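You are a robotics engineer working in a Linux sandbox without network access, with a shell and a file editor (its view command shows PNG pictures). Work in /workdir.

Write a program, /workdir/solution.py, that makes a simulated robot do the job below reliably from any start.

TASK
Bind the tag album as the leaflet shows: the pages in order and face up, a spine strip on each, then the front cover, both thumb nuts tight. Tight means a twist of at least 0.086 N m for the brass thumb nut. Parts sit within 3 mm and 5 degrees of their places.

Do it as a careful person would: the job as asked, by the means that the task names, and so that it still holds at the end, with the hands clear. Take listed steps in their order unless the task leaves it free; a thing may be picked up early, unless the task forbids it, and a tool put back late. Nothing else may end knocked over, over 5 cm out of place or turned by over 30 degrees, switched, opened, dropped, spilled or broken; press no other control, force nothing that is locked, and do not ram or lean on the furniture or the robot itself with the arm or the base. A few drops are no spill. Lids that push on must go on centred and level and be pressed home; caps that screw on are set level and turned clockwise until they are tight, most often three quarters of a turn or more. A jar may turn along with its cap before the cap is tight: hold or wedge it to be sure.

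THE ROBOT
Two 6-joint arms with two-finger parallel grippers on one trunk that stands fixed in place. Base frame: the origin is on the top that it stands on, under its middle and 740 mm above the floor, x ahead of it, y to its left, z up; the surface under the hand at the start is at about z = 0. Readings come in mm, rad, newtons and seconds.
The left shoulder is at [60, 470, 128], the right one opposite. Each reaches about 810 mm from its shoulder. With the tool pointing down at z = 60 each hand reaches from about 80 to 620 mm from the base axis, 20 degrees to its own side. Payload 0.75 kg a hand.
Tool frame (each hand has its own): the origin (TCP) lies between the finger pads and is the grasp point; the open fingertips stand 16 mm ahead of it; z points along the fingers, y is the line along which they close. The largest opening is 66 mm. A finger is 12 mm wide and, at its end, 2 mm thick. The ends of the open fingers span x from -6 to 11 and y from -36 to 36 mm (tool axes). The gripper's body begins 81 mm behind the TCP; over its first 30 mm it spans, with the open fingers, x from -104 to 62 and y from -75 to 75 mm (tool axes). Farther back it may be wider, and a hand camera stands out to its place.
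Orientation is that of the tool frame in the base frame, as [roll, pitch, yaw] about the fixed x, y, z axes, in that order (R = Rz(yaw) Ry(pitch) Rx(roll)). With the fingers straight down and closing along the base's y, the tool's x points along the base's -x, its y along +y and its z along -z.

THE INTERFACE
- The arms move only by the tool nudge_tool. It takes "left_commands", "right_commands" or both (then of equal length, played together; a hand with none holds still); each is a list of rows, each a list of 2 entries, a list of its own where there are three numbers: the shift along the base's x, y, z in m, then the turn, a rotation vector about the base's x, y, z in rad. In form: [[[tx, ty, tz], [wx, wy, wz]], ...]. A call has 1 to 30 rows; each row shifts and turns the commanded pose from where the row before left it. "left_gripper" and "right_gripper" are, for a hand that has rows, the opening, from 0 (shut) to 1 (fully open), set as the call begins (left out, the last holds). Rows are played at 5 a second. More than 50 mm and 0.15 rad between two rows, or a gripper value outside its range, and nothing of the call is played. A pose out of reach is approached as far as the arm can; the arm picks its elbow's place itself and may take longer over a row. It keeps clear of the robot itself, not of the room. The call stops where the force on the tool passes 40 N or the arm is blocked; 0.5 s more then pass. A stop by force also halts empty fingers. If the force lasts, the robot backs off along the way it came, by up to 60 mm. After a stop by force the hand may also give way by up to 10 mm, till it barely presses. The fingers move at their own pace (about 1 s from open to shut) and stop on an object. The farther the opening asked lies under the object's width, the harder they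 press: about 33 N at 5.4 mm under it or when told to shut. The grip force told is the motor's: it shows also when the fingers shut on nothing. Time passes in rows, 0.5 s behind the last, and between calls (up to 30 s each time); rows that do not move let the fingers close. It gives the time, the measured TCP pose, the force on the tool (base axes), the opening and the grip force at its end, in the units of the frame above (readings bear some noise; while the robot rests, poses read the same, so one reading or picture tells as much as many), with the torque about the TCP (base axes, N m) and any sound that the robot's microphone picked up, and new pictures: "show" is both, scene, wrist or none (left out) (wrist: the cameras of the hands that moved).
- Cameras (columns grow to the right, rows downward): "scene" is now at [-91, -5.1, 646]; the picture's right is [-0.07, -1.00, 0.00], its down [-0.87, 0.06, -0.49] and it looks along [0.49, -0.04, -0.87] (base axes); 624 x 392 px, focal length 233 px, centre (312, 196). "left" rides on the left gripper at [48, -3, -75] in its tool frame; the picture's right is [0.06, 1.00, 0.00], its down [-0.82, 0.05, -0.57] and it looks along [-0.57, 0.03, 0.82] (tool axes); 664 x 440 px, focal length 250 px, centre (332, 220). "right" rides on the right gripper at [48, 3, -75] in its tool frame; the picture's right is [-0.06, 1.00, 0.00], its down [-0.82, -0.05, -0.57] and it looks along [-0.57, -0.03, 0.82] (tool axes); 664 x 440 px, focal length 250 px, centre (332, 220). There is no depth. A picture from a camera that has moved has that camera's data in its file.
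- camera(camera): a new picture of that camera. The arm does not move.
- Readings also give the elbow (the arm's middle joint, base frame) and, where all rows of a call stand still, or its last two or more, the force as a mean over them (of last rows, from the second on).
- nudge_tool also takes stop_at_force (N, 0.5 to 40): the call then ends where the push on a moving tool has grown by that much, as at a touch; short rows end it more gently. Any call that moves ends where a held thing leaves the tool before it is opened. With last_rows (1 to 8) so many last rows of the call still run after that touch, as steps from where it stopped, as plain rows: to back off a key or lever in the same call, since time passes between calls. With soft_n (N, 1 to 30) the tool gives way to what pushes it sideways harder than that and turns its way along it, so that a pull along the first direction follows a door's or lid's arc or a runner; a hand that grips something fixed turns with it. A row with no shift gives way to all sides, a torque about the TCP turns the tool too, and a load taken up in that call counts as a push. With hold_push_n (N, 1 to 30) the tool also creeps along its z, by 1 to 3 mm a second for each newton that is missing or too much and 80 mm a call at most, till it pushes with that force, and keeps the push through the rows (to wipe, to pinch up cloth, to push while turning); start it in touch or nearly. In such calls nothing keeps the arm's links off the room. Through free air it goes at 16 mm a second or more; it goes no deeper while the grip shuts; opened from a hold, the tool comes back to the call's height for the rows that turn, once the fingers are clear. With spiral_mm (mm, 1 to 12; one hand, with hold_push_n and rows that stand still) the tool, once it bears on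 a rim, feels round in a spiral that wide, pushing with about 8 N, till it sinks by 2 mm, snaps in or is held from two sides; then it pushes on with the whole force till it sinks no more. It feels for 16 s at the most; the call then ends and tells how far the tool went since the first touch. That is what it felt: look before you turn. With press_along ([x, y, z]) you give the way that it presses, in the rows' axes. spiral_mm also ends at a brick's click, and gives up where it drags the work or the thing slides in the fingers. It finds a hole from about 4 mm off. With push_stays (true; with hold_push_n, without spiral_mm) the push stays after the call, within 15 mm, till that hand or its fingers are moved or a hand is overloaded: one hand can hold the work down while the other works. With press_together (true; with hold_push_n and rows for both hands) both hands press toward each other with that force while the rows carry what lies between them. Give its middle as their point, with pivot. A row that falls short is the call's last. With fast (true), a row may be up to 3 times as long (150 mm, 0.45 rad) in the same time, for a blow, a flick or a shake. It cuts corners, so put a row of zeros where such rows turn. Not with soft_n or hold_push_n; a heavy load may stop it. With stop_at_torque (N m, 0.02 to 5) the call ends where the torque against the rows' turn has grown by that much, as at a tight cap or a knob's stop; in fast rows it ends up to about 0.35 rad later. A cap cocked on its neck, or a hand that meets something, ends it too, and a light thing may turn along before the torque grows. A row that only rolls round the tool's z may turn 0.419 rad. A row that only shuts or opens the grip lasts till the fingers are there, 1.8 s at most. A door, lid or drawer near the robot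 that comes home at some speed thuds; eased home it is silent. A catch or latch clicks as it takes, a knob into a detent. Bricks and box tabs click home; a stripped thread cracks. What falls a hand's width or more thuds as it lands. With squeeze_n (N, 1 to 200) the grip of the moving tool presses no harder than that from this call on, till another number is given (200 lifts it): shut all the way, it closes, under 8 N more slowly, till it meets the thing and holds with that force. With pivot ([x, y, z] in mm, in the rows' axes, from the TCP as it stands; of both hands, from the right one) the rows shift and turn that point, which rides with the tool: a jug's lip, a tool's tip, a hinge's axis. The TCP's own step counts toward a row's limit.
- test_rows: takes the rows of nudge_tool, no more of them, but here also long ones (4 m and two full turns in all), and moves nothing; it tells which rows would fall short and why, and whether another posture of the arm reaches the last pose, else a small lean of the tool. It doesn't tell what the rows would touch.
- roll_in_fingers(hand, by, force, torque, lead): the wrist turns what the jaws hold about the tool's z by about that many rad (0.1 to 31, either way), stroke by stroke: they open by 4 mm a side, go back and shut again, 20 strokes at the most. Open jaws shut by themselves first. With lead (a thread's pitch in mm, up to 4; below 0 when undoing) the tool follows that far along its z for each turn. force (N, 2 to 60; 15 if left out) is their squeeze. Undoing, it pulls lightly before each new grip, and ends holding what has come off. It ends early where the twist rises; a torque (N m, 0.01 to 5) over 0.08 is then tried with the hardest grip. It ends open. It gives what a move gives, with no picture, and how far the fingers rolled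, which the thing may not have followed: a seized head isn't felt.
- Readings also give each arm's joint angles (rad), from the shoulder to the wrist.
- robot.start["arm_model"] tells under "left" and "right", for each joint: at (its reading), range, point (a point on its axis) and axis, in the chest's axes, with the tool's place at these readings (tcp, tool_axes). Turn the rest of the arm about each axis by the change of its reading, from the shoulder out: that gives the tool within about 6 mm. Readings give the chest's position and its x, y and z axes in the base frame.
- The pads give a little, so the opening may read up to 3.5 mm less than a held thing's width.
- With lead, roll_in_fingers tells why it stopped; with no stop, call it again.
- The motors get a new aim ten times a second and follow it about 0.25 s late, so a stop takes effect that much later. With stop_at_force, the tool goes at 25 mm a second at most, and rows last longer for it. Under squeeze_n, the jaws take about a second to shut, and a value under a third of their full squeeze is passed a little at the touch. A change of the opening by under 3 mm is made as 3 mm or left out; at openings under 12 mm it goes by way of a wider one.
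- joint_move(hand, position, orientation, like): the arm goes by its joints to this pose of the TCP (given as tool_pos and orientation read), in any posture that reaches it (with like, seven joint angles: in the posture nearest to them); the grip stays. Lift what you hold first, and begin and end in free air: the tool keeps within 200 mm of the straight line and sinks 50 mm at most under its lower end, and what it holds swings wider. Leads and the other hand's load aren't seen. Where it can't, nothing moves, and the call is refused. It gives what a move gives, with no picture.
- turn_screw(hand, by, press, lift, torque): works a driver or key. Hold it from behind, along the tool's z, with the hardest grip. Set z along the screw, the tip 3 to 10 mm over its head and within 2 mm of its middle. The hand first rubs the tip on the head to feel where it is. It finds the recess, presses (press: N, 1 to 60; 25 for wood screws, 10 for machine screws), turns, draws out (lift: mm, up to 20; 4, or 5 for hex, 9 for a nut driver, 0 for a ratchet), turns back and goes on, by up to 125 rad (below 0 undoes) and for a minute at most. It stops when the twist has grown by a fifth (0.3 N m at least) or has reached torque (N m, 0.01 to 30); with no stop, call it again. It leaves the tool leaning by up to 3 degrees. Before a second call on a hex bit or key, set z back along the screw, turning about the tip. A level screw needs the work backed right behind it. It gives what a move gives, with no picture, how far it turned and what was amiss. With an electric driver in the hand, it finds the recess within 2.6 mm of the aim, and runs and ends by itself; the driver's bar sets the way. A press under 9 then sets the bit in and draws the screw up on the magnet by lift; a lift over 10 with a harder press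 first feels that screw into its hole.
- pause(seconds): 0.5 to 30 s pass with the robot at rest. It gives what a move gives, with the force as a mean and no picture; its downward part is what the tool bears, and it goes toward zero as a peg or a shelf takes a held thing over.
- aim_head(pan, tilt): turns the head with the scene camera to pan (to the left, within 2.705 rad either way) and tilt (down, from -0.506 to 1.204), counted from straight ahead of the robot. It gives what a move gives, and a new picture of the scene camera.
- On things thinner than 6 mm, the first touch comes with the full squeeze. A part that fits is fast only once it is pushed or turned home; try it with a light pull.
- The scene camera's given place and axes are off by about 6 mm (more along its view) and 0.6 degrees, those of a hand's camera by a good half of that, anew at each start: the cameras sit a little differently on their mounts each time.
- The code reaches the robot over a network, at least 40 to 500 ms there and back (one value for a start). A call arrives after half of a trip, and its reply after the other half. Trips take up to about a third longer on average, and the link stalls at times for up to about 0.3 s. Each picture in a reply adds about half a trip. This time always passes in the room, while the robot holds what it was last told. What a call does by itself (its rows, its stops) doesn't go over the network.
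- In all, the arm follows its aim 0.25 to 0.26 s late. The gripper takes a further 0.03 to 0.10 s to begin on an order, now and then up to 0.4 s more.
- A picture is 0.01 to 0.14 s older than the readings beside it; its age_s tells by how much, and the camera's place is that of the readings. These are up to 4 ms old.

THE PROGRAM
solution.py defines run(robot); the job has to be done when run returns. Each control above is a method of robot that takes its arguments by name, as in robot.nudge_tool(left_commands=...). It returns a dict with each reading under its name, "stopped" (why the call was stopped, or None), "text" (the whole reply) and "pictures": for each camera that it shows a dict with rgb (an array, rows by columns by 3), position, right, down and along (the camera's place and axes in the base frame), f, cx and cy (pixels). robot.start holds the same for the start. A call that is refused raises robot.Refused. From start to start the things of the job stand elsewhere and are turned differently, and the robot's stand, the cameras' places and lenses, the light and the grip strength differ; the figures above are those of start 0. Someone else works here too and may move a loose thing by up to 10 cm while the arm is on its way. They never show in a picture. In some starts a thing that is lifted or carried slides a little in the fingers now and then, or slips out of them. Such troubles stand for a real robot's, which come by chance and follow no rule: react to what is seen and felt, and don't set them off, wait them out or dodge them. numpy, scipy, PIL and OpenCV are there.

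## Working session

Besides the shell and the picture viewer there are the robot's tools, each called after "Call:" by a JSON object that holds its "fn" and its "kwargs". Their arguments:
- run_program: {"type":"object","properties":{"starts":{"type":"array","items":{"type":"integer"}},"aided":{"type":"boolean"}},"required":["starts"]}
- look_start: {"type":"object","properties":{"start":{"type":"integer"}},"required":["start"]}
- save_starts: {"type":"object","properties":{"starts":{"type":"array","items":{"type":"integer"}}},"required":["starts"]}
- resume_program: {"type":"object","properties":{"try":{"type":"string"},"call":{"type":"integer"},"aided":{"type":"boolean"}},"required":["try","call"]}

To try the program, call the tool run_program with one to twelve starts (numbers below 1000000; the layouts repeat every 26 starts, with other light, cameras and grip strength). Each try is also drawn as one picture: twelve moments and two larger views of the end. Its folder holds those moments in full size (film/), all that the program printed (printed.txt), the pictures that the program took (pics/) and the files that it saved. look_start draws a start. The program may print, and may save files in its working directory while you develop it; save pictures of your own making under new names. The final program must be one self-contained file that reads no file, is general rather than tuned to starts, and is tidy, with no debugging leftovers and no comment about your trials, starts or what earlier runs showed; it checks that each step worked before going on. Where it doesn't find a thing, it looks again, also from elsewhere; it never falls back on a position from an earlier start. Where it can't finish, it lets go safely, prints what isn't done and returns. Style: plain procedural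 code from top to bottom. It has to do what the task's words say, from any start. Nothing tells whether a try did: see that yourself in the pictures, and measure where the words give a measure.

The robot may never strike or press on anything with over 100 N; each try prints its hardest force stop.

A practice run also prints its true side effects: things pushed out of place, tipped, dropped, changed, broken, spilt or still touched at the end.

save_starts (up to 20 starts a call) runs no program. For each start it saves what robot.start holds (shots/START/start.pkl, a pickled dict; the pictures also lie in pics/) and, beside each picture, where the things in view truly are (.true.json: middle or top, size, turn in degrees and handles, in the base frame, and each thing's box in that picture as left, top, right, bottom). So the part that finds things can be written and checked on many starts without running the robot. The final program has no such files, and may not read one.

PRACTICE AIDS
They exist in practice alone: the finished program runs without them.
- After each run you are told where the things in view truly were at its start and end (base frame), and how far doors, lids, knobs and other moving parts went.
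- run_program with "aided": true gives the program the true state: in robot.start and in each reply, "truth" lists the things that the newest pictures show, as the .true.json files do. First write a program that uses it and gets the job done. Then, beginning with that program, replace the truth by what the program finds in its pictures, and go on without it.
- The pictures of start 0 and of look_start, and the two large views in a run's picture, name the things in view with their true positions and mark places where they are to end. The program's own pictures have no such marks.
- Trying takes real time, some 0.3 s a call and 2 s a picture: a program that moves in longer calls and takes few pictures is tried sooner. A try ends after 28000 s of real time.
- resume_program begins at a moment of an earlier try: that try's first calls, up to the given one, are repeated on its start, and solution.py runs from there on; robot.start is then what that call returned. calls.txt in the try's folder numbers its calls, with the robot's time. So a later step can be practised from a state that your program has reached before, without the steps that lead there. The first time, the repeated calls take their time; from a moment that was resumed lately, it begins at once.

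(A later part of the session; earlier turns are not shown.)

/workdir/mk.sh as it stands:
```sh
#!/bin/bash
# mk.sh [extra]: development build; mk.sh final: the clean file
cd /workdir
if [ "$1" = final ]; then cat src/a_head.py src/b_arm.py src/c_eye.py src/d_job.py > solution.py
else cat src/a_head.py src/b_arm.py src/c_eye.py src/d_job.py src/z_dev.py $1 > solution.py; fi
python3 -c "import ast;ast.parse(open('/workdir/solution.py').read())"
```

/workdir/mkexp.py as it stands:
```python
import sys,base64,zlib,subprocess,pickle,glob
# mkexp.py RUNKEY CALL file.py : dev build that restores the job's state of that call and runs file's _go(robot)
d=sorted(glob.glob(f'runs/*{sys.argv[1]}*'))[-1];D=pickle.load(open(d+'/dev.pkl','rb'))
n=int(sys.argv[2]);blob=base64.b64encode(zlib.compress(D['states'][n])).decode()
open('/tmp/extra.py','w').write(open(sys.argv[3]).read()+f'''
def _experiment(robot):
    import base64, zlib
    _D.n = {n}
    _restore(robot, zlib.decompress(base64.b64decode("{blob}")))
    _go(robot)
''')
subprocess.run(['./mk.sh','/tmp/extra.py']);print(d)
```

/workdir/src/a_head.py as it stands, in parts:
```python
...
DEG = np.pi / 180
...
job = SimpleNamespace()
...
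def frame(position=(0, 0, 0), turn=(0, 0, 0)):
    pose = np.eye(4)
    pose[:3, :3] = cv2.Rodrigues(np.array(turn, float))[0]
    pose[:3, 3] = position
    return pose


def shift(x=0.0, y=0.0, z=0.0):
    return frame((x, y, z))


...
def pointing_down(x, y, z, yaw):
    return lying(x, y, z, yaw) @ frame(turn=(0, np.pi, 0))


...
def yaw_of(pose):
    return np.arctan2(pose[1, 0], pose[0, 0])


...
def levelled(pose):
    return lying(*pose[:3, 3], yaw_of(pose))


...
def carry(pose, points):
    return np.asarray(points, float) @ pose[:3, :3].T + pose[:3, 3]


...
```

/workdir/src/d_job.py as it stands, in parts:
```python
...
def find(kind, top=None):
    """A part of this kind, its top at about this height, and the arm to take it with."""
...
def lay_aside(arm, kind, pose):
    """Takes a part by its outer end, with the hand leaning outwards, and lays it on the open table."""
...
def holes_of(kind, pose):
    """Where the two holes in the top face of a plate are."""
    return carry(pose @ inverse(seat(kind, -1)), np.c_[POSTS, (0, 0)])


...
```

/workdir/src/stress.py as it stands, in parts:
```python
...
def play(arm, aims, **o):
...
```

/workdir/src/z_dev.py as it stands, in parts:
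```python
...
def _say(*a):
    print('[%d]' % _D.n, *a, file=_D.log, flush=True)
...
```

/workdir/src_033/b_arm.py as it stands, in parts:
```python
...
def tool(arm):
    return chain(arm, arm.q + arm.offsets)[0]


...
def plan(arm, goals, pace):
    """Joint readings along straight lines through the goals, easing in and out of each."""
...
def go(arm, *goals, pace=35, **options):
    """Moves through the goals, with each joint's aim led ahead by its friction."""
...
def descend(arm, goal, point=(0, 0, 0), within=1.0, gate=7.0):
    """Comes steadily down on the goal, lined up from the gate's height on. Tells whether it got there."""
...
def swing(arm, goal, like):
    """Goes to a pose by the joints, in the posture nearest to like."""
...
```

```bash
cd /workdir; cat > src/e7.py <<'E'
def _go(robot):
    def rep(label):
        play(arm, [arm.aim], show='wrist')
        t = [t for t in job.reply['truth'] if key in t['name'] and t['centre'][0] < 215 and t['centre'][2] < 8]
        _say(label, 'corner', carry(tool(arm), CORNER), 'F', job.reply[arm.name + '_ft_force'], t and (t[0]['centre'], t[0]['yaw'], t[0]['tilt']))
    CORNER = np.array((9.0, 0, 15.7))
    kind, key = 'cream page', 'cream'
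    for side, dx, lead, push in ((-1, 0, 0, 6), (1, 0, 4, 6), (1, 2, 4, 6), (-1, -2, 4, 3)):
        arm, pose = find(kind)
        hole = holes_of(kind, pose)[0]
        away = side * levelled(pose)[:3, 1]
        start = pointing_down(*(hole - lead * away), yaw_of(pose)) @ shift(x=dx) @ frame(turn=(0, -40 * DEG, 0)) @ frame(-CORNER)
        go(arm, shift(z=40) @ start, pace=15, **{arm.name + "_gripper": 0.0})
        descend(arm, shift(z=1) @ start, CORNER, within=0.8, gate=12)
        _say('hole', hole)
        play(arm, [arm.aim] * 5, hold_push_n=push, press_along=[0, 0, -1])
        rep('pressed')
        for k in range(2):
            aims = plan(arm, [frame(14 * away) @ tool(arm)], 2)
            play(arm, [q + arm.aim - arm.q for q in aims], hold_push_n=push, press_along=[0, 0, -1])
            rep('moved')
        go(arm, shift(z=95 - tool(arm)[2, 3]) @ tool(arm), pace=15)
        swing(arm, tool(arm), arm.q)
        if side < 0 and dx == 0:
            arm, pose = find(kind); lay_aside(arm, kind, pose)
E
grep -n "== bind" runs/041_start13/dev.txt | sed -n 6,8p; python3 mkexp.py 041_start13 317 src/e7.py
```

```text
205:[261] == bind [cream page 2]
221:[289] == bind [cream page 2]
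233:[317] == bind [cream page 2]
runs/041_start13
```

Call:
{"fn": "resume_program", "kwargs": {"try": "runs/041_start13", "call": 317, "aided": true}}

```text
start 13: the program ran to its end; ended at 854 s after 122 calls; force stops 0; side effects: none; picture: runs/042_start13/film.png
truly, at the start (base frame, mm): album back with two posts middle [272.0, 114.0, 23.0], turned -20.0 degrees; black spine strip middle [231.0, -231.0, 16.0], turned -93.0 degrees; teal tag page middle [338.0, 290.0, 17.0], turned -90.0 degrees; black spine strip middle [273.0, -234.0, 16.0], turned -93.0 degrees; cream tag page middle [252.0, 450.0, 17.0], turned -90.0 degrees; black spine strip middle [315.0, -236.0, 16.0], turned -93.0 degrees; red tag page middle [338.0, 450.0, 17.0], turned -90.0 degrees; black spine strip middle [357.0, -238.0, 16.0], turned -93.0 degrees; blue tag page middle [252.0, 290.0, 17.0], turned -90.0 degrees; album front cover middle [346.0, -78.0, 16.0], turned -93.0 degrees; brass thumb nut middle [261.0, -60.0, 13.0], turned 5.0 degrees; brass thumb nut middle [254.0, -104.0, 13.0], turned -93.0 degrees; album parts board middle [299.0, -155.0, 7.0], turned -93.0 degrees; tag album leaflet middle [555.0, 43.0, 133.0], turned -94.0 degrees; tag page board middle [295.0, 370.0, 7.0], turned -90.0 degrees; red ribbon reel middle [575.0, -350.0, 12.0], turned -90.0 degrees
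truly, at the end (base frame, mm): album back with two posts middle [157.0, 0.0, 23.0], turned -95.0 degrees; black spine strip middle [231.0, -231.0, 16.0], turned -93.0 degrees; teal tag page middle [157.0, 0.0, 12.0], turned -96.0 degrees; black spine strip middle [174.0, -2.0, 14.0], turned -96.0 degrees; cream tag page middle [146.0, 203.0, 3.0], turned -97.0 degrees; black spine strip middle [315.0, -236.0, 16.0], turned -93.0 degrees; red tag page middle [338.0, 450.0, 17.0], turned -90.0 degrees; black spine strip middle [357.0, -238.0, 16.0], turned -93.0 degrees; blue tag page middle [252.0, 290.0, 17.0], turned -90.0 degrees; album front cover middle [346.0, -78.0, 16.0], turned -93.0 degrees; brass thumb nut middle [261.0, -60.0, 13.0], turned 5.0 degrees; brass thumb nut middle [254.0, -104.0, 13.0], turned -93.0 degrees; napkin middle [250.0, -453.0, 20.0], its own corners [[241.0, -365.0, 1.0], [228.0, -435.0, 6.0], [240.0, -557.0, 1.0], [331.0, -394.0, 1.0]], 24% lying open; tag page board middle [295.0, 370.0, 7.0], turned -90.0 degrees; red ribbon reel middle [575.0, -350.0, 12.0], turned -90.0 degrees; album parts board middle [299.0, -155.0, 7.0], turned -93.0 degrees
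```

```bash
cd /workdir; grep -v "  fit\| nut \|nudge_tool\|NOTE" runs/042_start13/dev.txt | cut -c1-200 | head -60
```

```text
[322]   measure cream page [(99.3 14.6 1.7 | 0.69 0.12 -89.52) 0.97]
[335]   descend True z 20.8 [-0.42  0.31  0.69] [ 0.15  0.64 -0.04] F [-0.3, -0.7, -0.1]
[335] hole [115.95  56.74   2.02]
[337] pressed corner [115.18  53.86  -1.3 ] F [0.2, 2.2, 8.6] ([93.0, 10.0, 3.0], -89.0, 0)
[339] moved corner [114.33  54.35  -1.61] F [5.8, -0.6, 6.8] ([93.0, 9.0, 3.0], -89.0, 0)
[341] moved corner [94.7  52.76 -1.67] F [4.3, 0.0, 7.6] ([73.0, 8.0, 3.0], -89.0, 0)
[346]   measure cream page [(77.7 12.5 1.7 | 1.33 -0.25 -86.96) 0.93]
[348]   measure cream page [(78.0 12.3 1.5 | 0.84 -0.19 -87.05) 0.93]
[358]   descend False z 12.9 [ 0.61 -0.49 -4.17] [ 0.26 -0.38 -0.44] F [-0.1, 7.0, 13.4]
[359]    before grip cream tag page [72.0, 10.0, 3.0] -87.0 (74.9 60.4 17.1 | -179.59 20.35 93.53)
[360]    opening 53.3
[366]   descend True z 18.5 [-0.32 -0.06  0.32] [-0.29  0.5   0.86] F [0.6, 1.4, 5.6]
[368] ASIDE cream page (78.0 12.3 1.5 | 0.84 -0.19 -87.05)
[370]   measure cream page [(75.1 78.5 6.4 | -2.99 5.08 -67.01) 0.20]
[370]   measure cream page [(140.1 197.9 3.3 | 0.34 0.10 -90.30) 0.95]
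[387]   descend True z 22.3 [ 0.54 -0.65 -0.42] [ 0.09 -0.24  0.07] F [-0.4, -1.6, 2.1]
[387] hole [157.32 239.8    3.46]
[389] pressed corner [153.01 239.17   2.91] F [1.3, -2.6, 2.2] ([133.0, 196.0, 3.0], -90.0, 0)
[391] moved corner [160.65 243.09  -0.02] F [-6.0, 9.6, 13.6] ([136.0, 200.0, 3.0], -90.0, 0)
[393] moved corner [174.12 242.14   0.14] F [-6.5, 3.7, 9.0] ([146.0, 201.0, 3.0], -94.0, 0)
[397]   measure cream page [(77.6 56.2 2.1 | 5.44 -14.87 110.22) 0.24]
[397]   measure cream page [(153.5 201.9 3.4 | 0.45 0.18 -94.84) 0.97]
[409]   descend True z 22.5 [-1.28 -0.09 -0.23] [ 0.07  0.07 -0.73] F [2.9, 0.6, 2.5]
[409] hole [173.95 242.35   3.66]
[411] pressed corner [172.05 243.28   0.19] F [0.8, 3.8, 10.0] ([147.0, 201.0, 3.0], -93.0, 0)
[413] moved corner [176.22 245.09   0.31] F [-3.4, -0.2, -0.4] ([149.0, 204.0, 3.0], -94.0, 0)
[415] moved corner [190.57 244.22   0.21] F [-4.0, -0.2, 1.2] ([160.0, 204.0, 3.0], -98.0, 0)
[419]   measure cream page [(167.2 205.9 3.7 | 0.45 0.25 -98.33) 0.96]
[431]   descend True z 22.8 [-0.45 -0.72  1.43] [-0.11  0.09 -0.54] F [2.6, -0.9, 0.0]
[431] hole [190.08 244.97   4.  ]
[433] pressed corner [194.33 242.67   3.43] F [0.3, -1.2, 1.3] ([160.0, 204.0, 3.0], -98.0, 0)
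[435] moved corner [184.37 244.82   1.23] F [5.3, -0.5, 3.1] ([158.0, 204.0, 3.0], -97.0, 0)
[437] moved corner [173.08 245.08   0.37] F [5.5, -1.3, 4.7] ([146.0, 205.0, 3.0], -97.0, 0)
```

```bash
cd /workdir; ls runs | tail -4; grep -n "def draw_clear" -A 48 src/d_job.py; grep -n "def pick" -B2 -A 26 src/d_job.py
```

```text
040_start11
041_start12
041_start13
042_start13
278:def draw_clear(arm, kind, pose):
279-    """Presses the shut fingers on a part that lies close beside something, and draws it to the barer side."""
280-    view, half, clutter = hand_view(arm), job.shapes[kind].size[1] / 2, []
281-    hide(view, job.shapes["back"], job.album, LAYER * job.bound)
282-    for side in (-1, 1):
283-        pixels = project(view, carry(pose, plane((0, side * (half + 9)), (20, 5), 0, 1)))
284-        clutter.append(np.mean(np.abs(sample(view.tone, pixels)) @ (1, 1, 0, 0.3) - sample(view.clear, pixels)))
285-    side = np.sign(clutter[0] - clutter[1])
286-    start = levelled(pose) @ shift(y=side * (8 - half)) @ grasp(arm, kind)
287-    go(arm, shift(z=40) @ start, pace=15, **{arm.name + "_gripper": 0.0})
288-    descend(arm, start, TIPS, within=1.5, gate=16)
289-    play(arm, [arm.aim] * 5, hold_push_n=10)
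290-    go(arm, frame(side * (half + 25) * levelled(pose)[:3, 1]) @ tool(arm), pace=4, hold_push_n=10)
291-    go(arm, shift(z=95 - tool(arm)[2, 3]) @ tool(arm), pace=15)
292-    swing(arm, tool(arm), arm.q)
293-
294-
295-def lay_aside(arm, kind, pose):
296-    """Takes a part by its outer end, with the hand leaning outwards, and lays it on the open table."""
297-    outer_end = frame(TIPS + (max(0, job.shapes[kind].size[0] / 2 - 20), 0, 0), (0, -20 * DEG, 0)) @ frame(-TIPS)
298-    spot = lying(140, 200 * arm.side, job.shapes[kind].thickness, -np.pi / 2)
299-    goal = spot @ inverse(pick(arm, kind, pose, outer_end))
300-    job.places[kind].insert(0, spot)
301-    travel(arm, shift(z=25) @ goal)
302-    descend(arm, goal, within=3, gate=0)
303-    release(arm)
304-
305-
306-def take(kind):
307-    """Finds a part, frees it if the hand has no room round it, and lifts it. Gives the arm and how it is held."""
308-    arm, pose = find(kind)
309-    pose = handy(arm, kind, pose)
310-    hemmed_in, job.hemmed_in = job.hemmed_in, None
311-    if hemmed_in is not None and apart(hemmed_in, pose) < 15:
312-        draw_clear(arm, kind, pose)
313-    elif length(carry(pose @ grasp(arm, kind), GRIPPER_ENDS)[:, :2]).min() < TRUNK_RADIUS:
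314-        lay_aside(arm, kind, pose)
315-    else:
316-        return arm, pick(arm, kind, pose)
317-    raise Trouble(f"the {kind} had to be moved into the open")
318-
319-
320-def clear_hands():
321-    """Sets what a hand still holds down where it was taken, lets go and parks both arms."""
322-    for arm in job.arms:
323-        if holding(arm):
324-            travel(arm, shift(z=25) @ arm.load.source)
325-            descend(arm, arm.load.source, within=2, gate=0)
326-        if arm.upright is None and tool(arm)[2, 3] < 90:
232-
233-
234:def pick(arm, kind, pose, off_middle=np.eye(4)):
235-    """Takes a part and lifts it. Gives its pose in the tool's frame."""
236-    pose = levelled(pose) if tilt_of(pose) < 3 * DEG else pose
237-    goal = pose @ grasp(arm, kind) @ off_middle
238-    width = job.shapes[kind].size[1]
239-    go(arm, shift(z=24) @ goal, pace=15, **{arm.name + "_gripper": min(1.0, (width + 15) / FULL_OPENING)})
240-    if not descend(arm, goal, within=0.5 if kind == "nut" else 1.2) and tilt_of(pose) > 0:
241-        set_grip(arm, width + 2.5)  # beside a part that lies aslant, the lower finger meets the table early
242-        descend(arm, goal, within=1.2, gate=0)
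243-    held = inverse(tool(arm)) @ pose
244-    arm.load = SimpleNamespace(kind=kind, source=goal)
245-    tips = carry(inverse(held), TIPS)[2]  # they stay above the part if a finger stands on something beside it
246-    set_grip(arm, 0 if tips < 0.5 else width + 10, squeeze=18)
247-    if not holding(arm):
248-        job.hemmed_in = pose if tips > -2 else None
249-        raise Trouble(f"the {kind} is not between the fingers")
250-    go(arm, shift(z=max(35, 82 - goal[2, 3])) @ goal, pace=15)
251-    if not holding(arm):
252-        raise Trouble(f"the {kind} is not in the hand")
253-    turn = yaw_of(held)  # the jaws have centred the part and turned it along them
254-    return shift(y=-held[1, 3]) @ spin(np.round(turn / np.pi) * np.pi - turn) @ held
255-
256-
257-def look_in_hand(arm, kind, held):
258-    """Measures how a part sits in the fingers. Gives that and the picture, with the part hidden."""
259-    shape = job.shapes[kind]
260-    view = hand_view(arm)
```

```bash
cd /workdir; cat mk.sh; wc -l src/*.py; cat src/a_head.py src/b_arm.py
```

```text
#!/bin/bash
# mk.sh [extra]: development build; mk.sh final: the clean file
cd /workdir
if [ "$1" = final ]; then cat src/a_head.py src/b_arm.py src/c_eye.py src/d_job.py > solution.py
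else cat src/a_head.py src/b_arm.py src/c_eye.py src/d_job.py src/z_dev.py $1 > solution.py; fi
python3 -c "import ast;ast.parse(open('/workdir/solution.py').read())"
  123 src/a_head.py
  207 src/b_arm.py
  319 src/c_eye.py
  681 src/d_job.py
   35 src/e1.py
   74 src/e2.py
   56 src/e2lib.py
   76 src/e3.py
   51 src/e4.py
    6 src/e5.py
    3 src/e6.py
   25 src/e7.py
   20 src/stress.py
   21 src/t_id.py
   34 src/t_motion.py
  114 src/z_dev.py
 1845 total
"""Binds the tag album: pages and spine strips onto the posts, then the cover and both thumb nuts.

Lengths are in mm and angles in rad. Poses are 4 x 4 matrices. A part's frame lies in the middle
of its top face, x along it, y towards its spine, z up. The album's frame is that of its back.
"""
from types import SimpleNamespace

import cv2
import numpy as np
from scipy.optimize import least_squares
from scipy.spatial.transform import Rotation

DEG = np.pi / 180

# The robot
JOINTS = [0, 1, 3, 4, 5, 6]
FRICTION = np.array([0.004, 0.012, 0.005, 0.0025, 0.0, 0.005])  # how far each joint trails its aim
FULL_OPENING = 66.0
FINGERTIP = 16.0
PAD_MIDDLE = 3.0
TIPS = np.array((PAD_MIDDLE, 0, FINGERTIP))
GRIPPER_ENDS = np.array([(0, -75, -96), (0, 75, -96)])
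TRUNK_RADIUS = 52.0
CAMERA_TURN = {"left": (-28.08, -26.44, 83.57), "right": (-26.86, -28.55, 90.16)}  # degrees
FINGER = np.array([(14.36, 13.13, -10), (9.18, 1.97, 15.66), (7.4, 0.13, 15.44), (-0.59, 0.19, 15.66),
                   (-22.3, 6.16, -45)])  # a shut finger's outline as the hand's camera sees it

# The album, as the leaflet shows it
ORDER = ["teal page", "strip", "cream page", "strip", "red page", "strip", "blue page", "strip", "cover"]
POSTS = np.array([(-42.0, 17.0), (42.0, 17.0)])
POST_RADIUS = 2.5
FLAT_RADIUS = 1.55
POST_HEIGHT = 36.0
BACK_TOP = 9.0
RAIL_TOP = 14.0
BOARD_TOP = 6.0
LAYER = 3.0
COVER_TOP = LAYER * len(ORDER)
NUT_HEIGHT = 13.0
NUT_SINKS = 3.7  # how far a nut slips onto its post before the thread takes
NUT_TRAVEL = 4.8  # how far it is then screwed down to the cover
PITCH = 0.8
TIGHT = 0.16  # N m: well over the 0.086 asked for, because the wrist feels a twist only roughly

# Bounds of log(red / green), log(blue / green), their sum and log(green), each less that of the table
COLOURS = {
    "teal": ((-1.2, -0.16, -9, -0.9), (-0.25, 0.14, 9, 0.4)),
    "cream": ((-0.15, -0.1, -9, 0.0), (0.05, 0.25, 9, 2.0)),
    "red": ((0.42, -0.25, -9, -1.4), (1.3, 0.08, 9, 0.1)),
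    "blue": ((-0.7, 0.22, -9, -1.2), (-0.17, 0.7, 9, 0.2)),
    "brown": ((0.18, -0.33, 0.03, -1.8), (0.42, -0.02, 9, -0.6)),
    "black": ((-0.15, -0.08, -9, -3.0), (0.1, 0.3, 9, -1.1)),
    "brass": ((-0.05, -3.0, -9, -1.0), (0.6, -0.55, 9, 1.0)),
}

job = SimpleNamespace()


class Trouble(Exception):
    """A step could not be finished."""


# ---------------------------------------------------------------- poses

def frame(position=(0, 0, 0), turn=(0, 0, 0)):
    pose = np.eye(4)
    pose[:3, :3] = cv2.Rodrigues(np.array(turn, float))[0]
    pose[:3, 3] = position
    return pose


def shift(x=0.0, y=0.0, z=0.0):
    return frame((x, y, z))


def lying(x, y, z, yaw):
    return frame((x, y, z), (0, 0, yaw))


def pointing_down(x, y, z, yaw):
    return lying(x, y, z, yaw) @ frame(turn=(0, np.pi, 0))


def spin(angle):
    return frame(turn=(0, 0, angle))


def yaw_of(pose):
    return np.arctan2(pose[1, 0], pose[0, 0])


def tilt_of(pose):
    return np.arccos(np.clip(pose[2, 2], -1, 1))


def levelled(pose):
    return lying(*pose[:3, 3], yaw_of(pose))


def wrap(angle):
    return (angle + np.pi) % (2 * np.pi) - np.pi


def inverse(pose):
    return np.linalg.inv(pose)


def carry(pose, points):
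    return np.asarray(points, float) @ pose[:3, :3].T + pose[:3, 3]


def length(vectors):
    return np.linalg.norm(vectors, axis=-1)


def gap(goal, pose):
    """The shift and the turn, in the outer frame's axes, that lead from pose to goal."""
    turn = Rotation.from_matrix(goal[:3, :3] @ pose[:3, :3].T).as_rotvec()
    return np.r_[goal[:3, 3] - pose[:3, 3], turn]


def apart(pose, other):
    return length(pose[:2, 3] - other[:2, 3])


# ---------------------------------------------------------------- arms

def make_arm(name, start):
    model = start["arm_model"][name]
    side = 1 if name == "left" else -1
    chest = np.array(start["chest position"], float)
    axes = np.array(model["axis"], float)[JOINTS]
    arm = SimpleNamespace(
        name=name, side=side, at=np.array(model["at"])[JOINTS], axes=axes / length(axes)[:, None],
        home=frame(model["tcp"] + chest, Rotation.from_matrix(np.transpose(model["tool_axes"])).as_rotvec()),
        points=np.array(model["point"])[JOINTS] + chest, limits=np.array(model["range"])[JOINTS],
        mount=frame((48, -3 * side, -75), np.array(CAMERA_TURN[name]) * DEG), table_tone=np.zeros(4),
        offsets=np.zeros(6), sag=np.zeros(6), lean=np.zeros(6), load=None, upright=None)
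    read_arm(arm, start)
    arm.aim = arm.q
    return arm


def chain(arm, q):
    """The tool's pose and its Jacobian at these joint angles."""
    pose, axes, points = np.eye(4), [], []
    for axis, point, angle in zip(arm.axes, arm.points, q - arm.at):
        axes.append(pose[:3, :3] @ axis)
        points.append(carry(pose, point))
        link = frame(turn=axis * angle)
        link[:3, 3] = point - link[:3, :3] @ point
        pose = pose @ link
    pose = pose @ arm.home
    return pose, np.vstack([np.cross(axes, pose[:3, 3] - np.array(points)).T, np.transpose(axes)])


def solve(arm, goal, q):
    """The joint angles near q that give this tool pose."""
    for _ in range(60):
        pose, jacobian = chain(arm, q)
        step = np.linalg.lstsq(jacobian, gap(goal, pose), rcond=1e-7)[0]
        q = q + step / max(1, np.abs(step).max() / 0.3)
        if np.abs(step).max() < 1e-5:
            break
    return q


def joints_for(arm, goal):
    """The joint readings at which the tool truly has this pose, or None if it is out of reach."""
    q = solve(arm, goal, arm.q + arm.offsets)
    missed = np.abs(gap(goal, chain(arm, q)[0])).max() > 0.05
    q = q - arm.offsets
    q[5] = wrap(q[5])
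    cramped = length(goal[:2, 3] - arm.points[0, :2]) < 180
    if missed or cramped or np.any(q < arm.limits[:, 0] + 0.04) or np.any(q > arm.limits[:, 1] - 0.04):
        return None
    return q


def tool(arm):
    return chain(arm, arm.q + arm.offsets)[0]


def read_arm(arm, reply):
    told = frame(reply[arm.name + "_tool_pos"],
                 Rotation.from_euler("xyz", reply[arm.name + "_orientation"]).as_rotvec())
    arm.q = solve(arm, told, np.array(reply[arm.name + "_joint angles"])[JOINTS])
    arm.opening = reply[arm.name + "_grip_width"]


def note(reply):
    job.reply = reply
    for arm in job.arms:
        read_arm(arm, reply)
    return reply


def play(arm, aims, **options):
    """Sends joint aims as rows. Tells why the motion was stopped, if it was."""
    for first in range(0, len(aims), 30):
        part = aims[first:first + 30]
        poses = [chain(arm, q)[0] for q in [arm.aim] + part]
        steps = [gap(after, before) for before, after in zip(poses, poses[1:])]
        rows = [[(step[:3] / 1000).tolist(), step[3:].tolist()] for step in steps]
        reply = note(job.robot.nudge_tool(**{arm.name + "_commands": rows}, **options))
        arm.aim = part[-1]
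        if reply["stopped"]:
            for each in job.arms:
                each.aim = each.q
            return reply["stopped"]
    return None


def move(arm, aims, **options):
    stopped = play(arm, aims + aims[-1:], **options)
    if stopped:
        raise Trouble(f"the {arm.name} arm was stopped: {stopped}")
    if np.abs(arm.aim - arm.q).max() > 0.13:
        swing(arm, tool(arm), arm.q)
        raise Trouble(f"the {arm.name} arm fell short")


def plan(arm, goals, pace):
    """Joint readings along straight lines through the goals, easing in and out of each."""
    path, start = [], arm.q
    for goal in goals:
        end = joints_for(arm, goal)
        if end is None:
            raise Trouble(f"the {arm.name} hand cannot reach {goal[:3, 3].round()}")
        origin = chain(arm, start + arm.offsets)[0][:3, 3]
        rows = max(length(goal[:3, 3] - origin) / pace, np.abs(end - start).sum() / 0.2,
                   abs(end[5] - start[5]) / 0.085)
        count = int(np.ceil(1.3 * rows)) + 1
        speed = np.minimum(1, np.minimum(np.arange(1, count + 1), np.arange(count, 0, -1)) / (1 + count / 5))
        for share in np.cumsum(speed) / speed.sum():
            q = start + share * (end - start) + arm.offsets
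            pose = chain(arm, q)[0]
            pose[:3, 3] = origin + share * (goal[:3, 3] - origin)
            path.append(solve(arm, pose, q) - arm.offsets)
        start = end
    return path


def go(arm, *goals, pace=35, **options):
    """Moves through the goals, with each joint's aim led ahead by its friction."""
    aims, turned, last = [], arm.q, arm.q
    moved = np.zeros(6, bool)
    for q in plan(arm, goals, pace):
        way = np.sign(q - last)
        arm.lean = np.where(np.abs(q - turned) > 0.002, way, arm.lean)
        turned = np.where(way == arm.lean, q, turned)
        moved |= np.abs(q - arm.q) > 0.02
        aims.append(q + arm.sag + arm.lean * FRICTION)
        last = q
    move(arm, aims, **options)
    arm.sag = np.where(moved, arm.aim - arm.q - arm.lean * FRICTION, arm.sag)


def miss_at(arm, goal, point):
    """How far a point of the tool is from where it is to be."""
    pose = tool(arm)
    return np.r_[carry(goal, point) - carry(pose, point), gap(goal, pose)[3:]]


def step_down(arm, miss, point, drop, within):
    """One step of a descent. The wrist makes up for errors too small to move the big joints for."""
    pose, jacobian = chain(arm, arm.q + arm.offsets)
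    jacobian[:3] += np.cross(jacobian[3:].T, pose[:3, :3] @ point).T
    levers = np.maximum(length(jacobian[:3].T), 45)
    fix = np.linalg.solve(jacobian, miss * (1, 1, 0, 1, 1, 1))
    large = np.abs(fix) * levers > 2.5
    fix[:3] *= (large[0], large[1:3].any(), large[1:3].any())
    flat = [0, 1, 5]
    fix[3:] = np.linalg.solve(jacobian[flat, 3:], miss[flat] - jacobian[flat, :3] @ fix[:3])
    fix[[3, 5]] *= (np.abs(fix) * levers > 0.7 * within)[[3, 5]]
    step = 0.6 * fix + np.linalg.solve(jacobian, (0, 0, -drop, 0, 0, 0))
    lean = np.where(np.abs(step) * levers > 0.15, np.sign(step), arm.lean)
    aim = arm.aim + step + (lean - arm.lean) * FRICTION
    arm.lean = lean
    rows = int(max(drop / 4, np.abs(aim - arm.aim).sum() / 0.1)) + 1
    move(arm, list(np.linspace(arm.aim, aim, rows + 1)[1:]))


def descend(arm, goal, point=(0, 0, 0), within=1.0, gate=7.0):
    """Comes steadily down on the goal, lined up from the gate's height on. Tells whether it got there."""
    waits, owed, touching = 0, 0.0, arm.aim
    while owed < 9:
        miss = miss_at(arm, goal, point)
        height = -miss[2]
        if height < 0.7:
            return True
        drop = np.clip(0.7 * (height - gate), min(2.2, height + 0.3), 12)
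        if max(length(miss[:2]), abs(miss[5]) * 45) > within and abs(height - gate) < 2.5 and waits < 7:
            drop, waits = 0.3, waits + 1
        step_down(arm, miss, point, drop, within)
        owed = max(0, owed + drop - height - miss_at(arm, goal, point)[2])
        touching = arm.aim if owed < 3 else touching
    move(arm, [(arm.aim + touching) / 2, touching])
    return False


def swing(arm, goal, like):
    """Goes to a pose by the joints, in the posture nearest to like."""
    q = solve(arm, goal, like) - arm.offsets
    pose = chain(arm, q)[0]
    reply = note(job.robot.joint_move(hand=arm.name, position=pose[:3, 3].tolist(), like=np.insert(q, 2, 0).tolist(),
                                      orientation=Rotation.from_matrix(pose[:3, :3]).as_euler("xyz").tolist()))
    arm.aim, arm.sag, arm.lean = arm.q if reply["stopped"] else q, np.zeros(6), np.zeros(6)
    if reply["stopped"]:
        raise Trouble(f"the {arm.name} arm was stopped: {reply['stopped']}")


def relax(arm):
    """Takes the lead for friction off the joints' aims, so that nothing drags the hand one way."""
    aim, arm.lean = arm.aim - arm.lean * FRICTION, np.zeros(6)
    move(arm, [aim])


def circling(arm, centre, angle):
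    """Joint aims that turn the tool about the upright line through a point."""
    pose, start = tool(arm), arm.q + arm.offsets
    aims, q = [], start
    for turn in np.linspace(0, angle, int(abs(angle) / 0.14) + 2)[1:]:
        q = solve(arm, frame(centre) @ spin(turn) @ frame(-centre) @ pose, q)
        aims.append(arm.aim + q - start)
    return aims


def set_grip(arm, opening, squeeze=200):
    play(arm, [arm.aim] * 4, squeeze_n=squeeze, **{arm.name + "_gripper": min(1.0, opening / FULL_OPENING)})
```

```bash
cd /workdir; cat src/c_eye.py
```

```text
# ---------------------------------------------------------------- shapes

def circle(centre, radius, count=20):
    angles = np.arange(count) * 2 * np.pi / count
    return np.array(centre) + radius * np.c_[np.cos(angles), np.sin(angles)]


def rectangle(long, wide):
    return np.array([(-1, -1), (1, -1), (1, 1), (-1, 1)]) * (long / 2, wide / 2)


def gear(teeth=12, tip=13.0, root=9.85, half=1.45):
    tooth = [(root, -half, 0), (tip, -half, 0), (tip, half, 0), (root, half, 0)]
    return np.vstack([carry(spin(2 * np.pi * (k + 0.5) / teeth), tooth)[:, :2] for k in range(teeth)])


def make_shape(outline, holes, thickness, colour, lies_on, symmetry):
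    """An upright prism, with a map of the distance to its edge (below 0 inside, 5 cells a mm)."""
    rings = [np.array(outline, float)] + [hole[::-1] for hole in holes]
    solid = np.zeros((901, 901), np.uint8)
    cv2.fillPoly(solid, [np.int32(np.round((ring * 5 + 450) * 16)) for ring in rings], 1, shift=4)
    depth = (cv2.distanceTransform(1 - solid, cv2.DIST_L2, 5) - cv2.distanceTransform(solid, cv2.DIST_L2, 5)) / 5
    points, along = [], []
    for ring in rings:
        for start, end in zip(ring, np.roll(ring, -1, axis=0)):
            count = max(1, int(length(end - start) / (1.3 if colour == "brass" else 2.2)))
            points += [start + (end - start) * (k + 0.5) / count for k in range(count)]
            along += [(end - start) / length(end - start)] * count
    return SimpleNamespace(points=np.pad(points, ((0, 0), (0, 1))), along=np.pad(along, ((0, 0), (0, 1))),
                           depth=depth, thickness=thickness, colour=colour, top=lies_on + thickness,
                           size=np.ptp(rings[0], axis=0), symmetry=symmetry)


def make_shapes():
    tag = [(-56, -27), (65, -27), (65, 27), (-56, 27), (-65, 18), (-65, -18)]
    holes = [circle(post, 3) for post in POSTS]
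    shapes = {colour + " page": make_shape(tag, holes, LAYER, colour, RAIL_TOP, 1)
              for colour in ("teal", "cream", "red", "blue")}
    shapes["cover"] = make_shape(tag, holes, LAYER, "brown", RAIL_TOP, 1)
    shapes["strip"] = make_shape(rectangle(112, 16), [hole - (0, 17) for hole in holes], LAYER, "black", RAIL_TOP, 2)
    shapes["back"] = make_shape(rectangle(130, 54), [], BACK_TOP, "brown", 0, 2)
    shapes["nut"] = make_shape(gear(), [circle((0, 0), 2.33)], NUT_HEIGHT, "brass", BOARD_TOP, 12)
    return shapes


def depth_in(shape, points):
    cells = np.clip(np.round(points[..., :2] * 5 + 450), 0, 900).astype(int)
    return shape.depth[cells[..., 1], cells[..., 0]]


def shape_edges(shape, eye):
    """Points on a shape's silhouette from this eye, with the directions along it and out of it."""
    outward = np.cross(shape.along, (0, 0, 1))
    facing = ((eye - shape.points) * outward).sum(axis=1) > 0
    points = shape.points - np.outer(facing, (0, 0, shape.thickness))
    rays = (eye - points) / (eye - points)[:, 2:]
    through = np.where(facing, 1, -1)[:, None] * shape.thickness * rays
    free = np.all([depth_in(shape, points + share * through) > -0.25 for share in (0.2, 0.4, 0.7, 1)], axis=0)
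    return points[free], shape.along[free], outward[free]


def post_edges(post, eye):
    """The silhouette of a post's threaded end, followed by the rim of the flat on top of it."""
    towards = eye[:2] - post
    bearing = np.arctan2(towards[1], towards[0])
    half = np.arccos(min(1, POST_RADIUS / length(towards)))
    chamfer = POST_RADIUS - FLAT_RADIUS
    spots = [(angle, POST_RADIUS, chamfer, False) for angle in np.linspace(half, 2 * np.pi - half, 12)]
    spots += [(angle, POST_RADIUS, below, True) for angle in (-half, half) for below in np.linspace(2, 7, 6)]
    spots += [(angle, FLAT_RADIUS, 0, False) for angle in np.arange(12) * 30 * DEG]
    angle, radius, below, upright = np.array(spots, float).T
    outward = np.c_[np.cos(bearing + angle), np.sin(bearing + angle), np.zeros(len(spots))]
    points = np.r_[post, POST_HEIGHT] + radius[:, None] * outward - np.outer(below, (0, 0, 1))
    return points, np.where(upright[:, None] > 0, (0, 0, 1), np.cross((0, 0, 1), outward)), outward


def finger_edges(opening):
    points, along, outward = [], [], []
    for side in (-1, 1):
        corners = (FINGER + (0, opening / 2, 0)) * (1, side, 1)
        for k, count, out in ((0, 14, (1, 0, 0)), (2, 5, (0, -side, 0)), (3, 20, (0, -side, 0))):
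            edge = corners[k + 1] - corners[k]
            points += [corners[k] + share * edge for share in np.linspace(0.13, 0.87, count)]
            along += [edge / length(edge)] * count
            outward += [out] * count
    return np.array(points), np.array(along), np.array(outward, float)


# ---------------------------------------------------------------- pictures

def make_view(picture, pose, table_tone):
    rgb = np.float32(picture["rgb"])
    red, green, blue = cv2.split(np.log(cv2.GaussianBlur(rgb, (0, 0), 0.6) + 8))
    tone = np.dstack([red - green, blue - green, red + blue - 2 * green, green])
    clear = np.zeros(rgb.shape[:2], np.float32)
    clear[3:-3, 3:-3] = 1
    return SimpleNamespace(rgb=rgb, tone=tone - np.float32(table_tone), clear=clear, pose=pose, f=picture["f"],
                           centre=np.array([picture["cx"], picture["cy"]]) - 0.5)


def project(view, points):
    local = carry(inverse(view.pose), points)
    return local[..., :2] / np.maximum(local[..., 2:], 1) * view.f + view.centre


def sample(image, pixels):
    return cv2.remap(image, np.float32(pixels), None, cv2.INTER_LINEAR)


def plane(centre, reach, height, cell):
    x, y = np.meshgrid(np.arange(-reach[0], reach[0] + 0.1, cell), np.arange(-reach[1], reach[1] + 0.1, cell))
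    return np.dstack([x + centre[0], y + centre[1], np.full(x.shape, height)])


def bare_table_tone(view):
    """The colour of the table just in front of the trunk."""
    pixels = project(view, plane((140, 0), (50, 130), 0, 4))
    return np.median(sample(view.tone, pixels)[sample(view.clear, pixels) > 0.99], axis=0)


def scene_view():
    picture = job.robot.camera(camera="scene")["pictures"]["scene"]
    axes = np.transpose([picture["right"], picture["down"], picture["along"]])
    view = make_view(picture, frame(picture["position"], Rotation.from_matrix(axes).as_rotvec()), np.zeros(4))
    view.tone -= bare_table_tone(view)
    return view


def hand_view(arm):
    play(arm, [arm.aim], show="wrist")
    view = make_view(job.reply["pictures"][arm.name], tool(arm) @ arm.mount, arm.table_tone)
    rows, columns = view.clear.shape
    for side, border in ((-1, 0), (1, columns)):
        corners = (FINGER + (0, arm.opening / 2, 0)) * (1, side, 1)
        corners[0] += 0.6 * (corners[0] - corners[1])
        pixels = project(view, carry(tool(arm), corners))
        rest = [(pixels[-1, 0], rows), (border, rows), (border, 198), (pixels[0, 0], 198)]
        outline = [np.int32(np.round(np.vstack([pixels, rest])))]
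        cv2.fillPoly(view.clear, outline, 0)
        cv2.polylines(view.clear, outline, True, 0, 9)
    return view


def likeness(view, colour):
    """How well each pixel fits a colour, from 0 to 1."""
    low, high = np.float32(COLOURS[colour])
    beyond = np.maximum(np.maximum(low - view.tone, view.tone - high), 0) / np.float32([0.05, 0.06, 0.05, 0.35])
    alike = np.exp(-0.5 * (beyond[..., :3] ** 2).sum(axis=2)) / (1 + beyond[..., 3] ** 2)
    if colour == "cream":  # it is much like the table, but brighter than what lies round it
        light = view.tone[..., 3] + view.tone[..., 1] / 2
        pale = view.clear * (light > -0.6)
        around = cv2.blur(light * pale, (151, 151)) / (cv2.blur(pale, (151, 151)) + 0.001)
        alike *= np.clip((light - around) / 0.15, 0, 1)
    return alike


def locate(view, shape, centre, reach, height, cell):
    """Level poses at which the picture shows a patch of this shape and colour, the best first."""
    half = np.ceil((length(shape.size) / 2 + 9) / cell) * cell
    grid = plane(centre, np.add(reach, half), height, cell)
    patch = sample(likeness(view, shape.colour) * view.clear, project(view, grid))
    yaws = np.arange(0, 2 * np.pi / max(2, shape.symmetry), 5 * DEG)
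    scores = []
    for yaw in yaws:
        depth = depth_in(shape, carry(spin(-yaw), plane((0, 0), (half, half), 0, cell)))
        inside, around = depth < -0.5, (depth > 2) & (depth < 9)
        scores.append(cv2.filter2D(patch, -1, np.float32(inside / inside.sum() - around / around.sum())))
    best = np.max(scores, axis=0) * np.all(np.abs(grid[..., :2] - centre) <= reach, axis=2)
    found, floor = [], best.max() / 3
    while best.max() > max(0.1, floor) and len(found) < 6:
        at = np.unravel_index(best.argmax(), best.shape)
        pose = lying(*grid[at], yaws[np.argmax([score[at] for score in scores])])
        found.append(pose)
        best[np.all(np.abs(carry(inverse(pose), grid)[..., :2]) < 0.9 * shape.size, axis=2)] = 0
    return found


def locate_bores(view, near, reach):
    """Poses in the plane of near at which the picture shows a dark spot in an evenly bright disc."""
    grid = plane((0, 0), (reach + 9, reach + 9), 0, 0.5)
    pixels = project(view, carry(near, grid))
    light, clear = sample(view.tone[..., 3], pixels), sample(view.clear, pixels)
    radius = length(plane((0, 0), (7, 7), 0, 0.5))
    bore, disc = np.float32(radius < 1.6), np.uint8((radius > 3.8) & (radius < 7))
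    depth = cv2.erode(light + 9 * (1 - clear), disc) - cv2.filter2D(light, -1, bore / bore.sum())
    depth *= (cv2.erode(clear, np.uint8(radius < 4)) > 0.99) & (length(grid) < reach)
    found = []
    while depth.max() > 0.25 and len(found) < 6:
        at = grid[np.unravel_index(depth.argmax(), depth.shape)]
        found.append(near @ shift(*at))
        depth[length(grid - at) < 12] = 0
    return found


def edge_pixels(view, pose, points, along, outward):
    """Where a model's edge points fall in the picture, and the directions out of the model there."""
    pixels = project(view, carry(pose, points))
    normals = (project(view, carry(pose, points + 0.1 * along)) - pixels)[:, ::-1] * (1, -1)
    away = ((project(view, carry(pose, points + 0.1 * outward)) - pixels) * normals).sum(axis=1)
    return pixels, normals * (np.where(away < 0, -1, 1) / np.maximum(length(normals), 1e-9))[:, None]


def find_edges(view, alike, pixels, normals, reach):
    """How far along each normal the colour ends, and how sharply."""
    steps = np.arange(-reach - 2, reach + 2.01, 0.25)
    lines = pixels[:, None] + normals[:, None] * steps[:, None]
    beside = 0.7 * (normals[:, ::-1] * (1, -1))[:, None]
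    colours = (sample(view.rgb, lines - beside) + sample(view.rgb, lines) + sample(view.rgb, lines + beside)) / 3
    alike, clear = sample(alike, lines), sample(view.clear, lines) > 0.99
    slope = length(colours[:, 11:-5] - colours[:, 5:-11])
    ending = np.clip(0.2 + alike[:, :-16] - alike[:, 16:], 0, 1)
    peak = np.pad((slope[:, 1:-1] >= slope[:, :-2]) & (slope[:, 1:-1] >= slope[:, 2:]), ((0, 0), (1, 1)))
    score = np.sqrt(slope) * ending * peak * clear[:, 8:-8] * np.exp(-(steps[8:-8] / reach) ** 2)
    rows, at = np.arange(len(pixels)), np.clip(score.argmax(axis=1), 1, score.shape[1] - 2)
    before, top, after = slope[rows, at - 1], slope[rows, at], slope[rows, at + 1]
    between = np.clip(0.5 * (before - after) / np.minimum(before - 2 * top + after, -1e-6), -1, 1)
    return steps[8:-8][at] + 0.25 * between, top * (score[rows, at] > 0)


def fit(view, guess, edges, colour, spread, reaches):
    """Moves a model onto the picture's edges. Gives its pose and the share of edges that agree.

    spread tells how far the guess may be off, in its own axes: x, y, z in mm, then in degrees.
    """
    alike, pose, share = likeness(view, colour) if colour else view.clear * 0, guess, 0.0
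    firmness = 1 / (np.array(spread) * (1, 1, 1, DEG, DEG, DEG)) ** 2
    for reach in reaches:
        points, along, outward = edges(carry(inverse(pose), view.pose[:3, 3]))
        pixels, normals = edge_pixels(view, pose, points, along, outward)
        shown = sample(view.clear, pixels[None])[0] > 0.99
        if shown.sum() < 12:
            return guess, 0.0
        points, pixels, normals = points[shown], pixels[shown], normals[shown]
        offsets, sharpness = find_edges(view, alike, pixels, normals, reach)
        targets = pixels + normals * offsets[:, None]
        scale = max(0.4, reach / 4)
        for _ in range(4):
            to_camera = inverse(view.pose) @ pose
            local = carry(to_camera, points)
            errors = ((targets - project(view, carry(pose, points))) * normals).sum(axis=1)
            rates = np.c_[normals, -(normals * local[:, :2]).sum(axis=1) / local[:, 2]] * view.f / local[:, 2:]
            rates = rates @ to_camera[:3, :3]
            rates = np.c_[rates, np.cross(points, rates)]
            weights = (sharpness > 9) / (scale ** 2 + errors ** 2) / 2
            strayed = gap(inverse(guess) @ pose, np.eye(4))
            change = np.linalg.solve(rates.T @ (rates * weights[:, None]) + np.diag(firmness),
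                                     rates.T @ (weights * errors) - firmness * strayed)
            pose = pose @ frame(change[:3], change[3:])
        share = np.mean((sharpness > 9) & (np.abs(errors) < 0.8))
    return pose, share


def fit_shape(view, shape, guess, spread, reaches):
    if shape.colour == "brass":  # it glares, so only the rim of its top face is to be trusted
        rim = shape.points, shape.along, np.cross(shape.along, (0, 0, 1))
        return fit(view, guess, lambda eye: rim, None, spread, reaches)
    return fit(view, guess, lambda eye: shape_edges(shape, eye), shape.colour, spread, reaches)


def has_colour(view, shape, pose):
    """Tells whether the top face of a plate in this pose has the colour that it should, along its spine too."""
    grid = plane((0, 0), shape.size / 2, 0, 2)
    pixels = project(view, carry(pose, grid))
    face = sample(view.clear, pixels) * (depth_in(shape, grid) < -2)
    alike = sample(likeness(view, shape.colour), pixels)
    return all((alike * part).sum() >= 0.25 * part.sum() for part in (face, face * (grid[..., 1] > shape.size[1] / 4)))


def is_plain(view, pose):
    """Tells whether the middle of a plate is free of a bright label."""
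    pixels = project(view, carry(pose, plane((0, 0), (30, 22), 0, 1)))
    light = sample(view.tone[..., 3], pixels)[sample(view.clear, pixels) > 0.99]
    return len(light) > 1500 and np.ptp(np.percentile(light, (30, 88))) < 0.4


def post_scores(view, brass, album, post, shifts):
    """How much the picture looks like a post's end at each shift from where it is expected."""
    pixels, normals = edge_pixels(view, album, *post_edges(post, carry(inverse(album), view.pose[:3, 3])))
    tip = np.r_[post, POST_HEIGHT]
    moved = project(view, carry(album, tip + shifts)) - project(view, carry(album, tip))
    spots = pixels + moved.reshape(-1, 1, 2)
    clear = sample(view.clear, spots)
    slope = length(sample(view.rgb, spots + 0.6 * normals) - sample(view.rgb, spots - 0.6 * normals))
    flat = spots[:, 24:]
    around = np.sort(sample(view.rgb, flat + 1.5 * normals[24:])[..., 1], axis=1)[:, -2]
    glare = np.clip((sample(view.rgb, flat.mean(axis=1, keepdims=True))[:, 0, 1] - around) / 18, 0, 1)
    inside = sample(brass, spots - 1.1 * normals)
    glare *= np.clip(inside.sum(axis=1) / 1.5, 0, 1)  # a white spot with no brass round it is no post
    inside[:, :12] = np.maximum(inside[:, :12], glare[:, None])
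    ending = ((inside - sample(brass, spots + 1.8 * normals)) * clear)[:, :24].mean(axis=1)
    scores = ((np.sqrt(slope / 40) * clear).mean(axis=1) + 0.3 * glare) * np.clip(0.2 + 1.5 * ending, 0, 1)
    return scores.reshape(shifts.shape[:-1])


def fit_posts(view, album, reach, twist=1.0, bare=(0, 1)):
    """Moves the album's pose by up to reach so that it fits the bare posts. Tells how well each is seen.

    Highlights blur where the farther post ends, so its height is left free and it only tells the turn.
    """
    brass = likeness(view, "brass")
    near = min(bare, key=lambda post: length(carry(album, (*POSTS[post], POST_HEIGHT)) - view.pose[:3, 3]))
    shifts = np.zeros((2, 3))
    for span in (reach, 0.25 + reach / 20):
        steps = np.linspace(-span, span, 61 if span > 6 else 41)
        scores = np.zeros((2, len(steps), len(steps)))
        for post in bare:
            heights = [0] if post == near else np.linspace(-3, 2, 6)
            grid = np.stack(np.meshgrid(heights, steps, steps, indexing="ij"), axis=-1)[..., [1, 2, 0]]
            scores[post] = post_scores(view, brass, album, POSTS[post], grid + shifts[post]).max(axis=0)
        turn = (shifts[1, 1] + steps - shifts[0, 1] - steps[:, None]) / np.ptp(POSTS[:, 0]) / DEG
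        doubt = ((steps[:, None, None] + shifts[0, 0]) / reach) ** 2 + (turn / twist) ** 2
        total = scores[0, :, :, None] + scores[1, :, None, :] - 0.03 * doubt
        x, one, two = np.unravel_index(total.argmax(), total.shape)
        shifts[:, :2] += steps[[[x, one], [x, two]]]
    middle = np.r_[POSTS.mean(axis=0), 0]
    moved = frame(middle + shifts.mean(axis=0), (0, 0, turn[one, two] * DEG)) @ frame(-middle)
    return album @ moved, scores[(0, 1), x, (one, two)]
```

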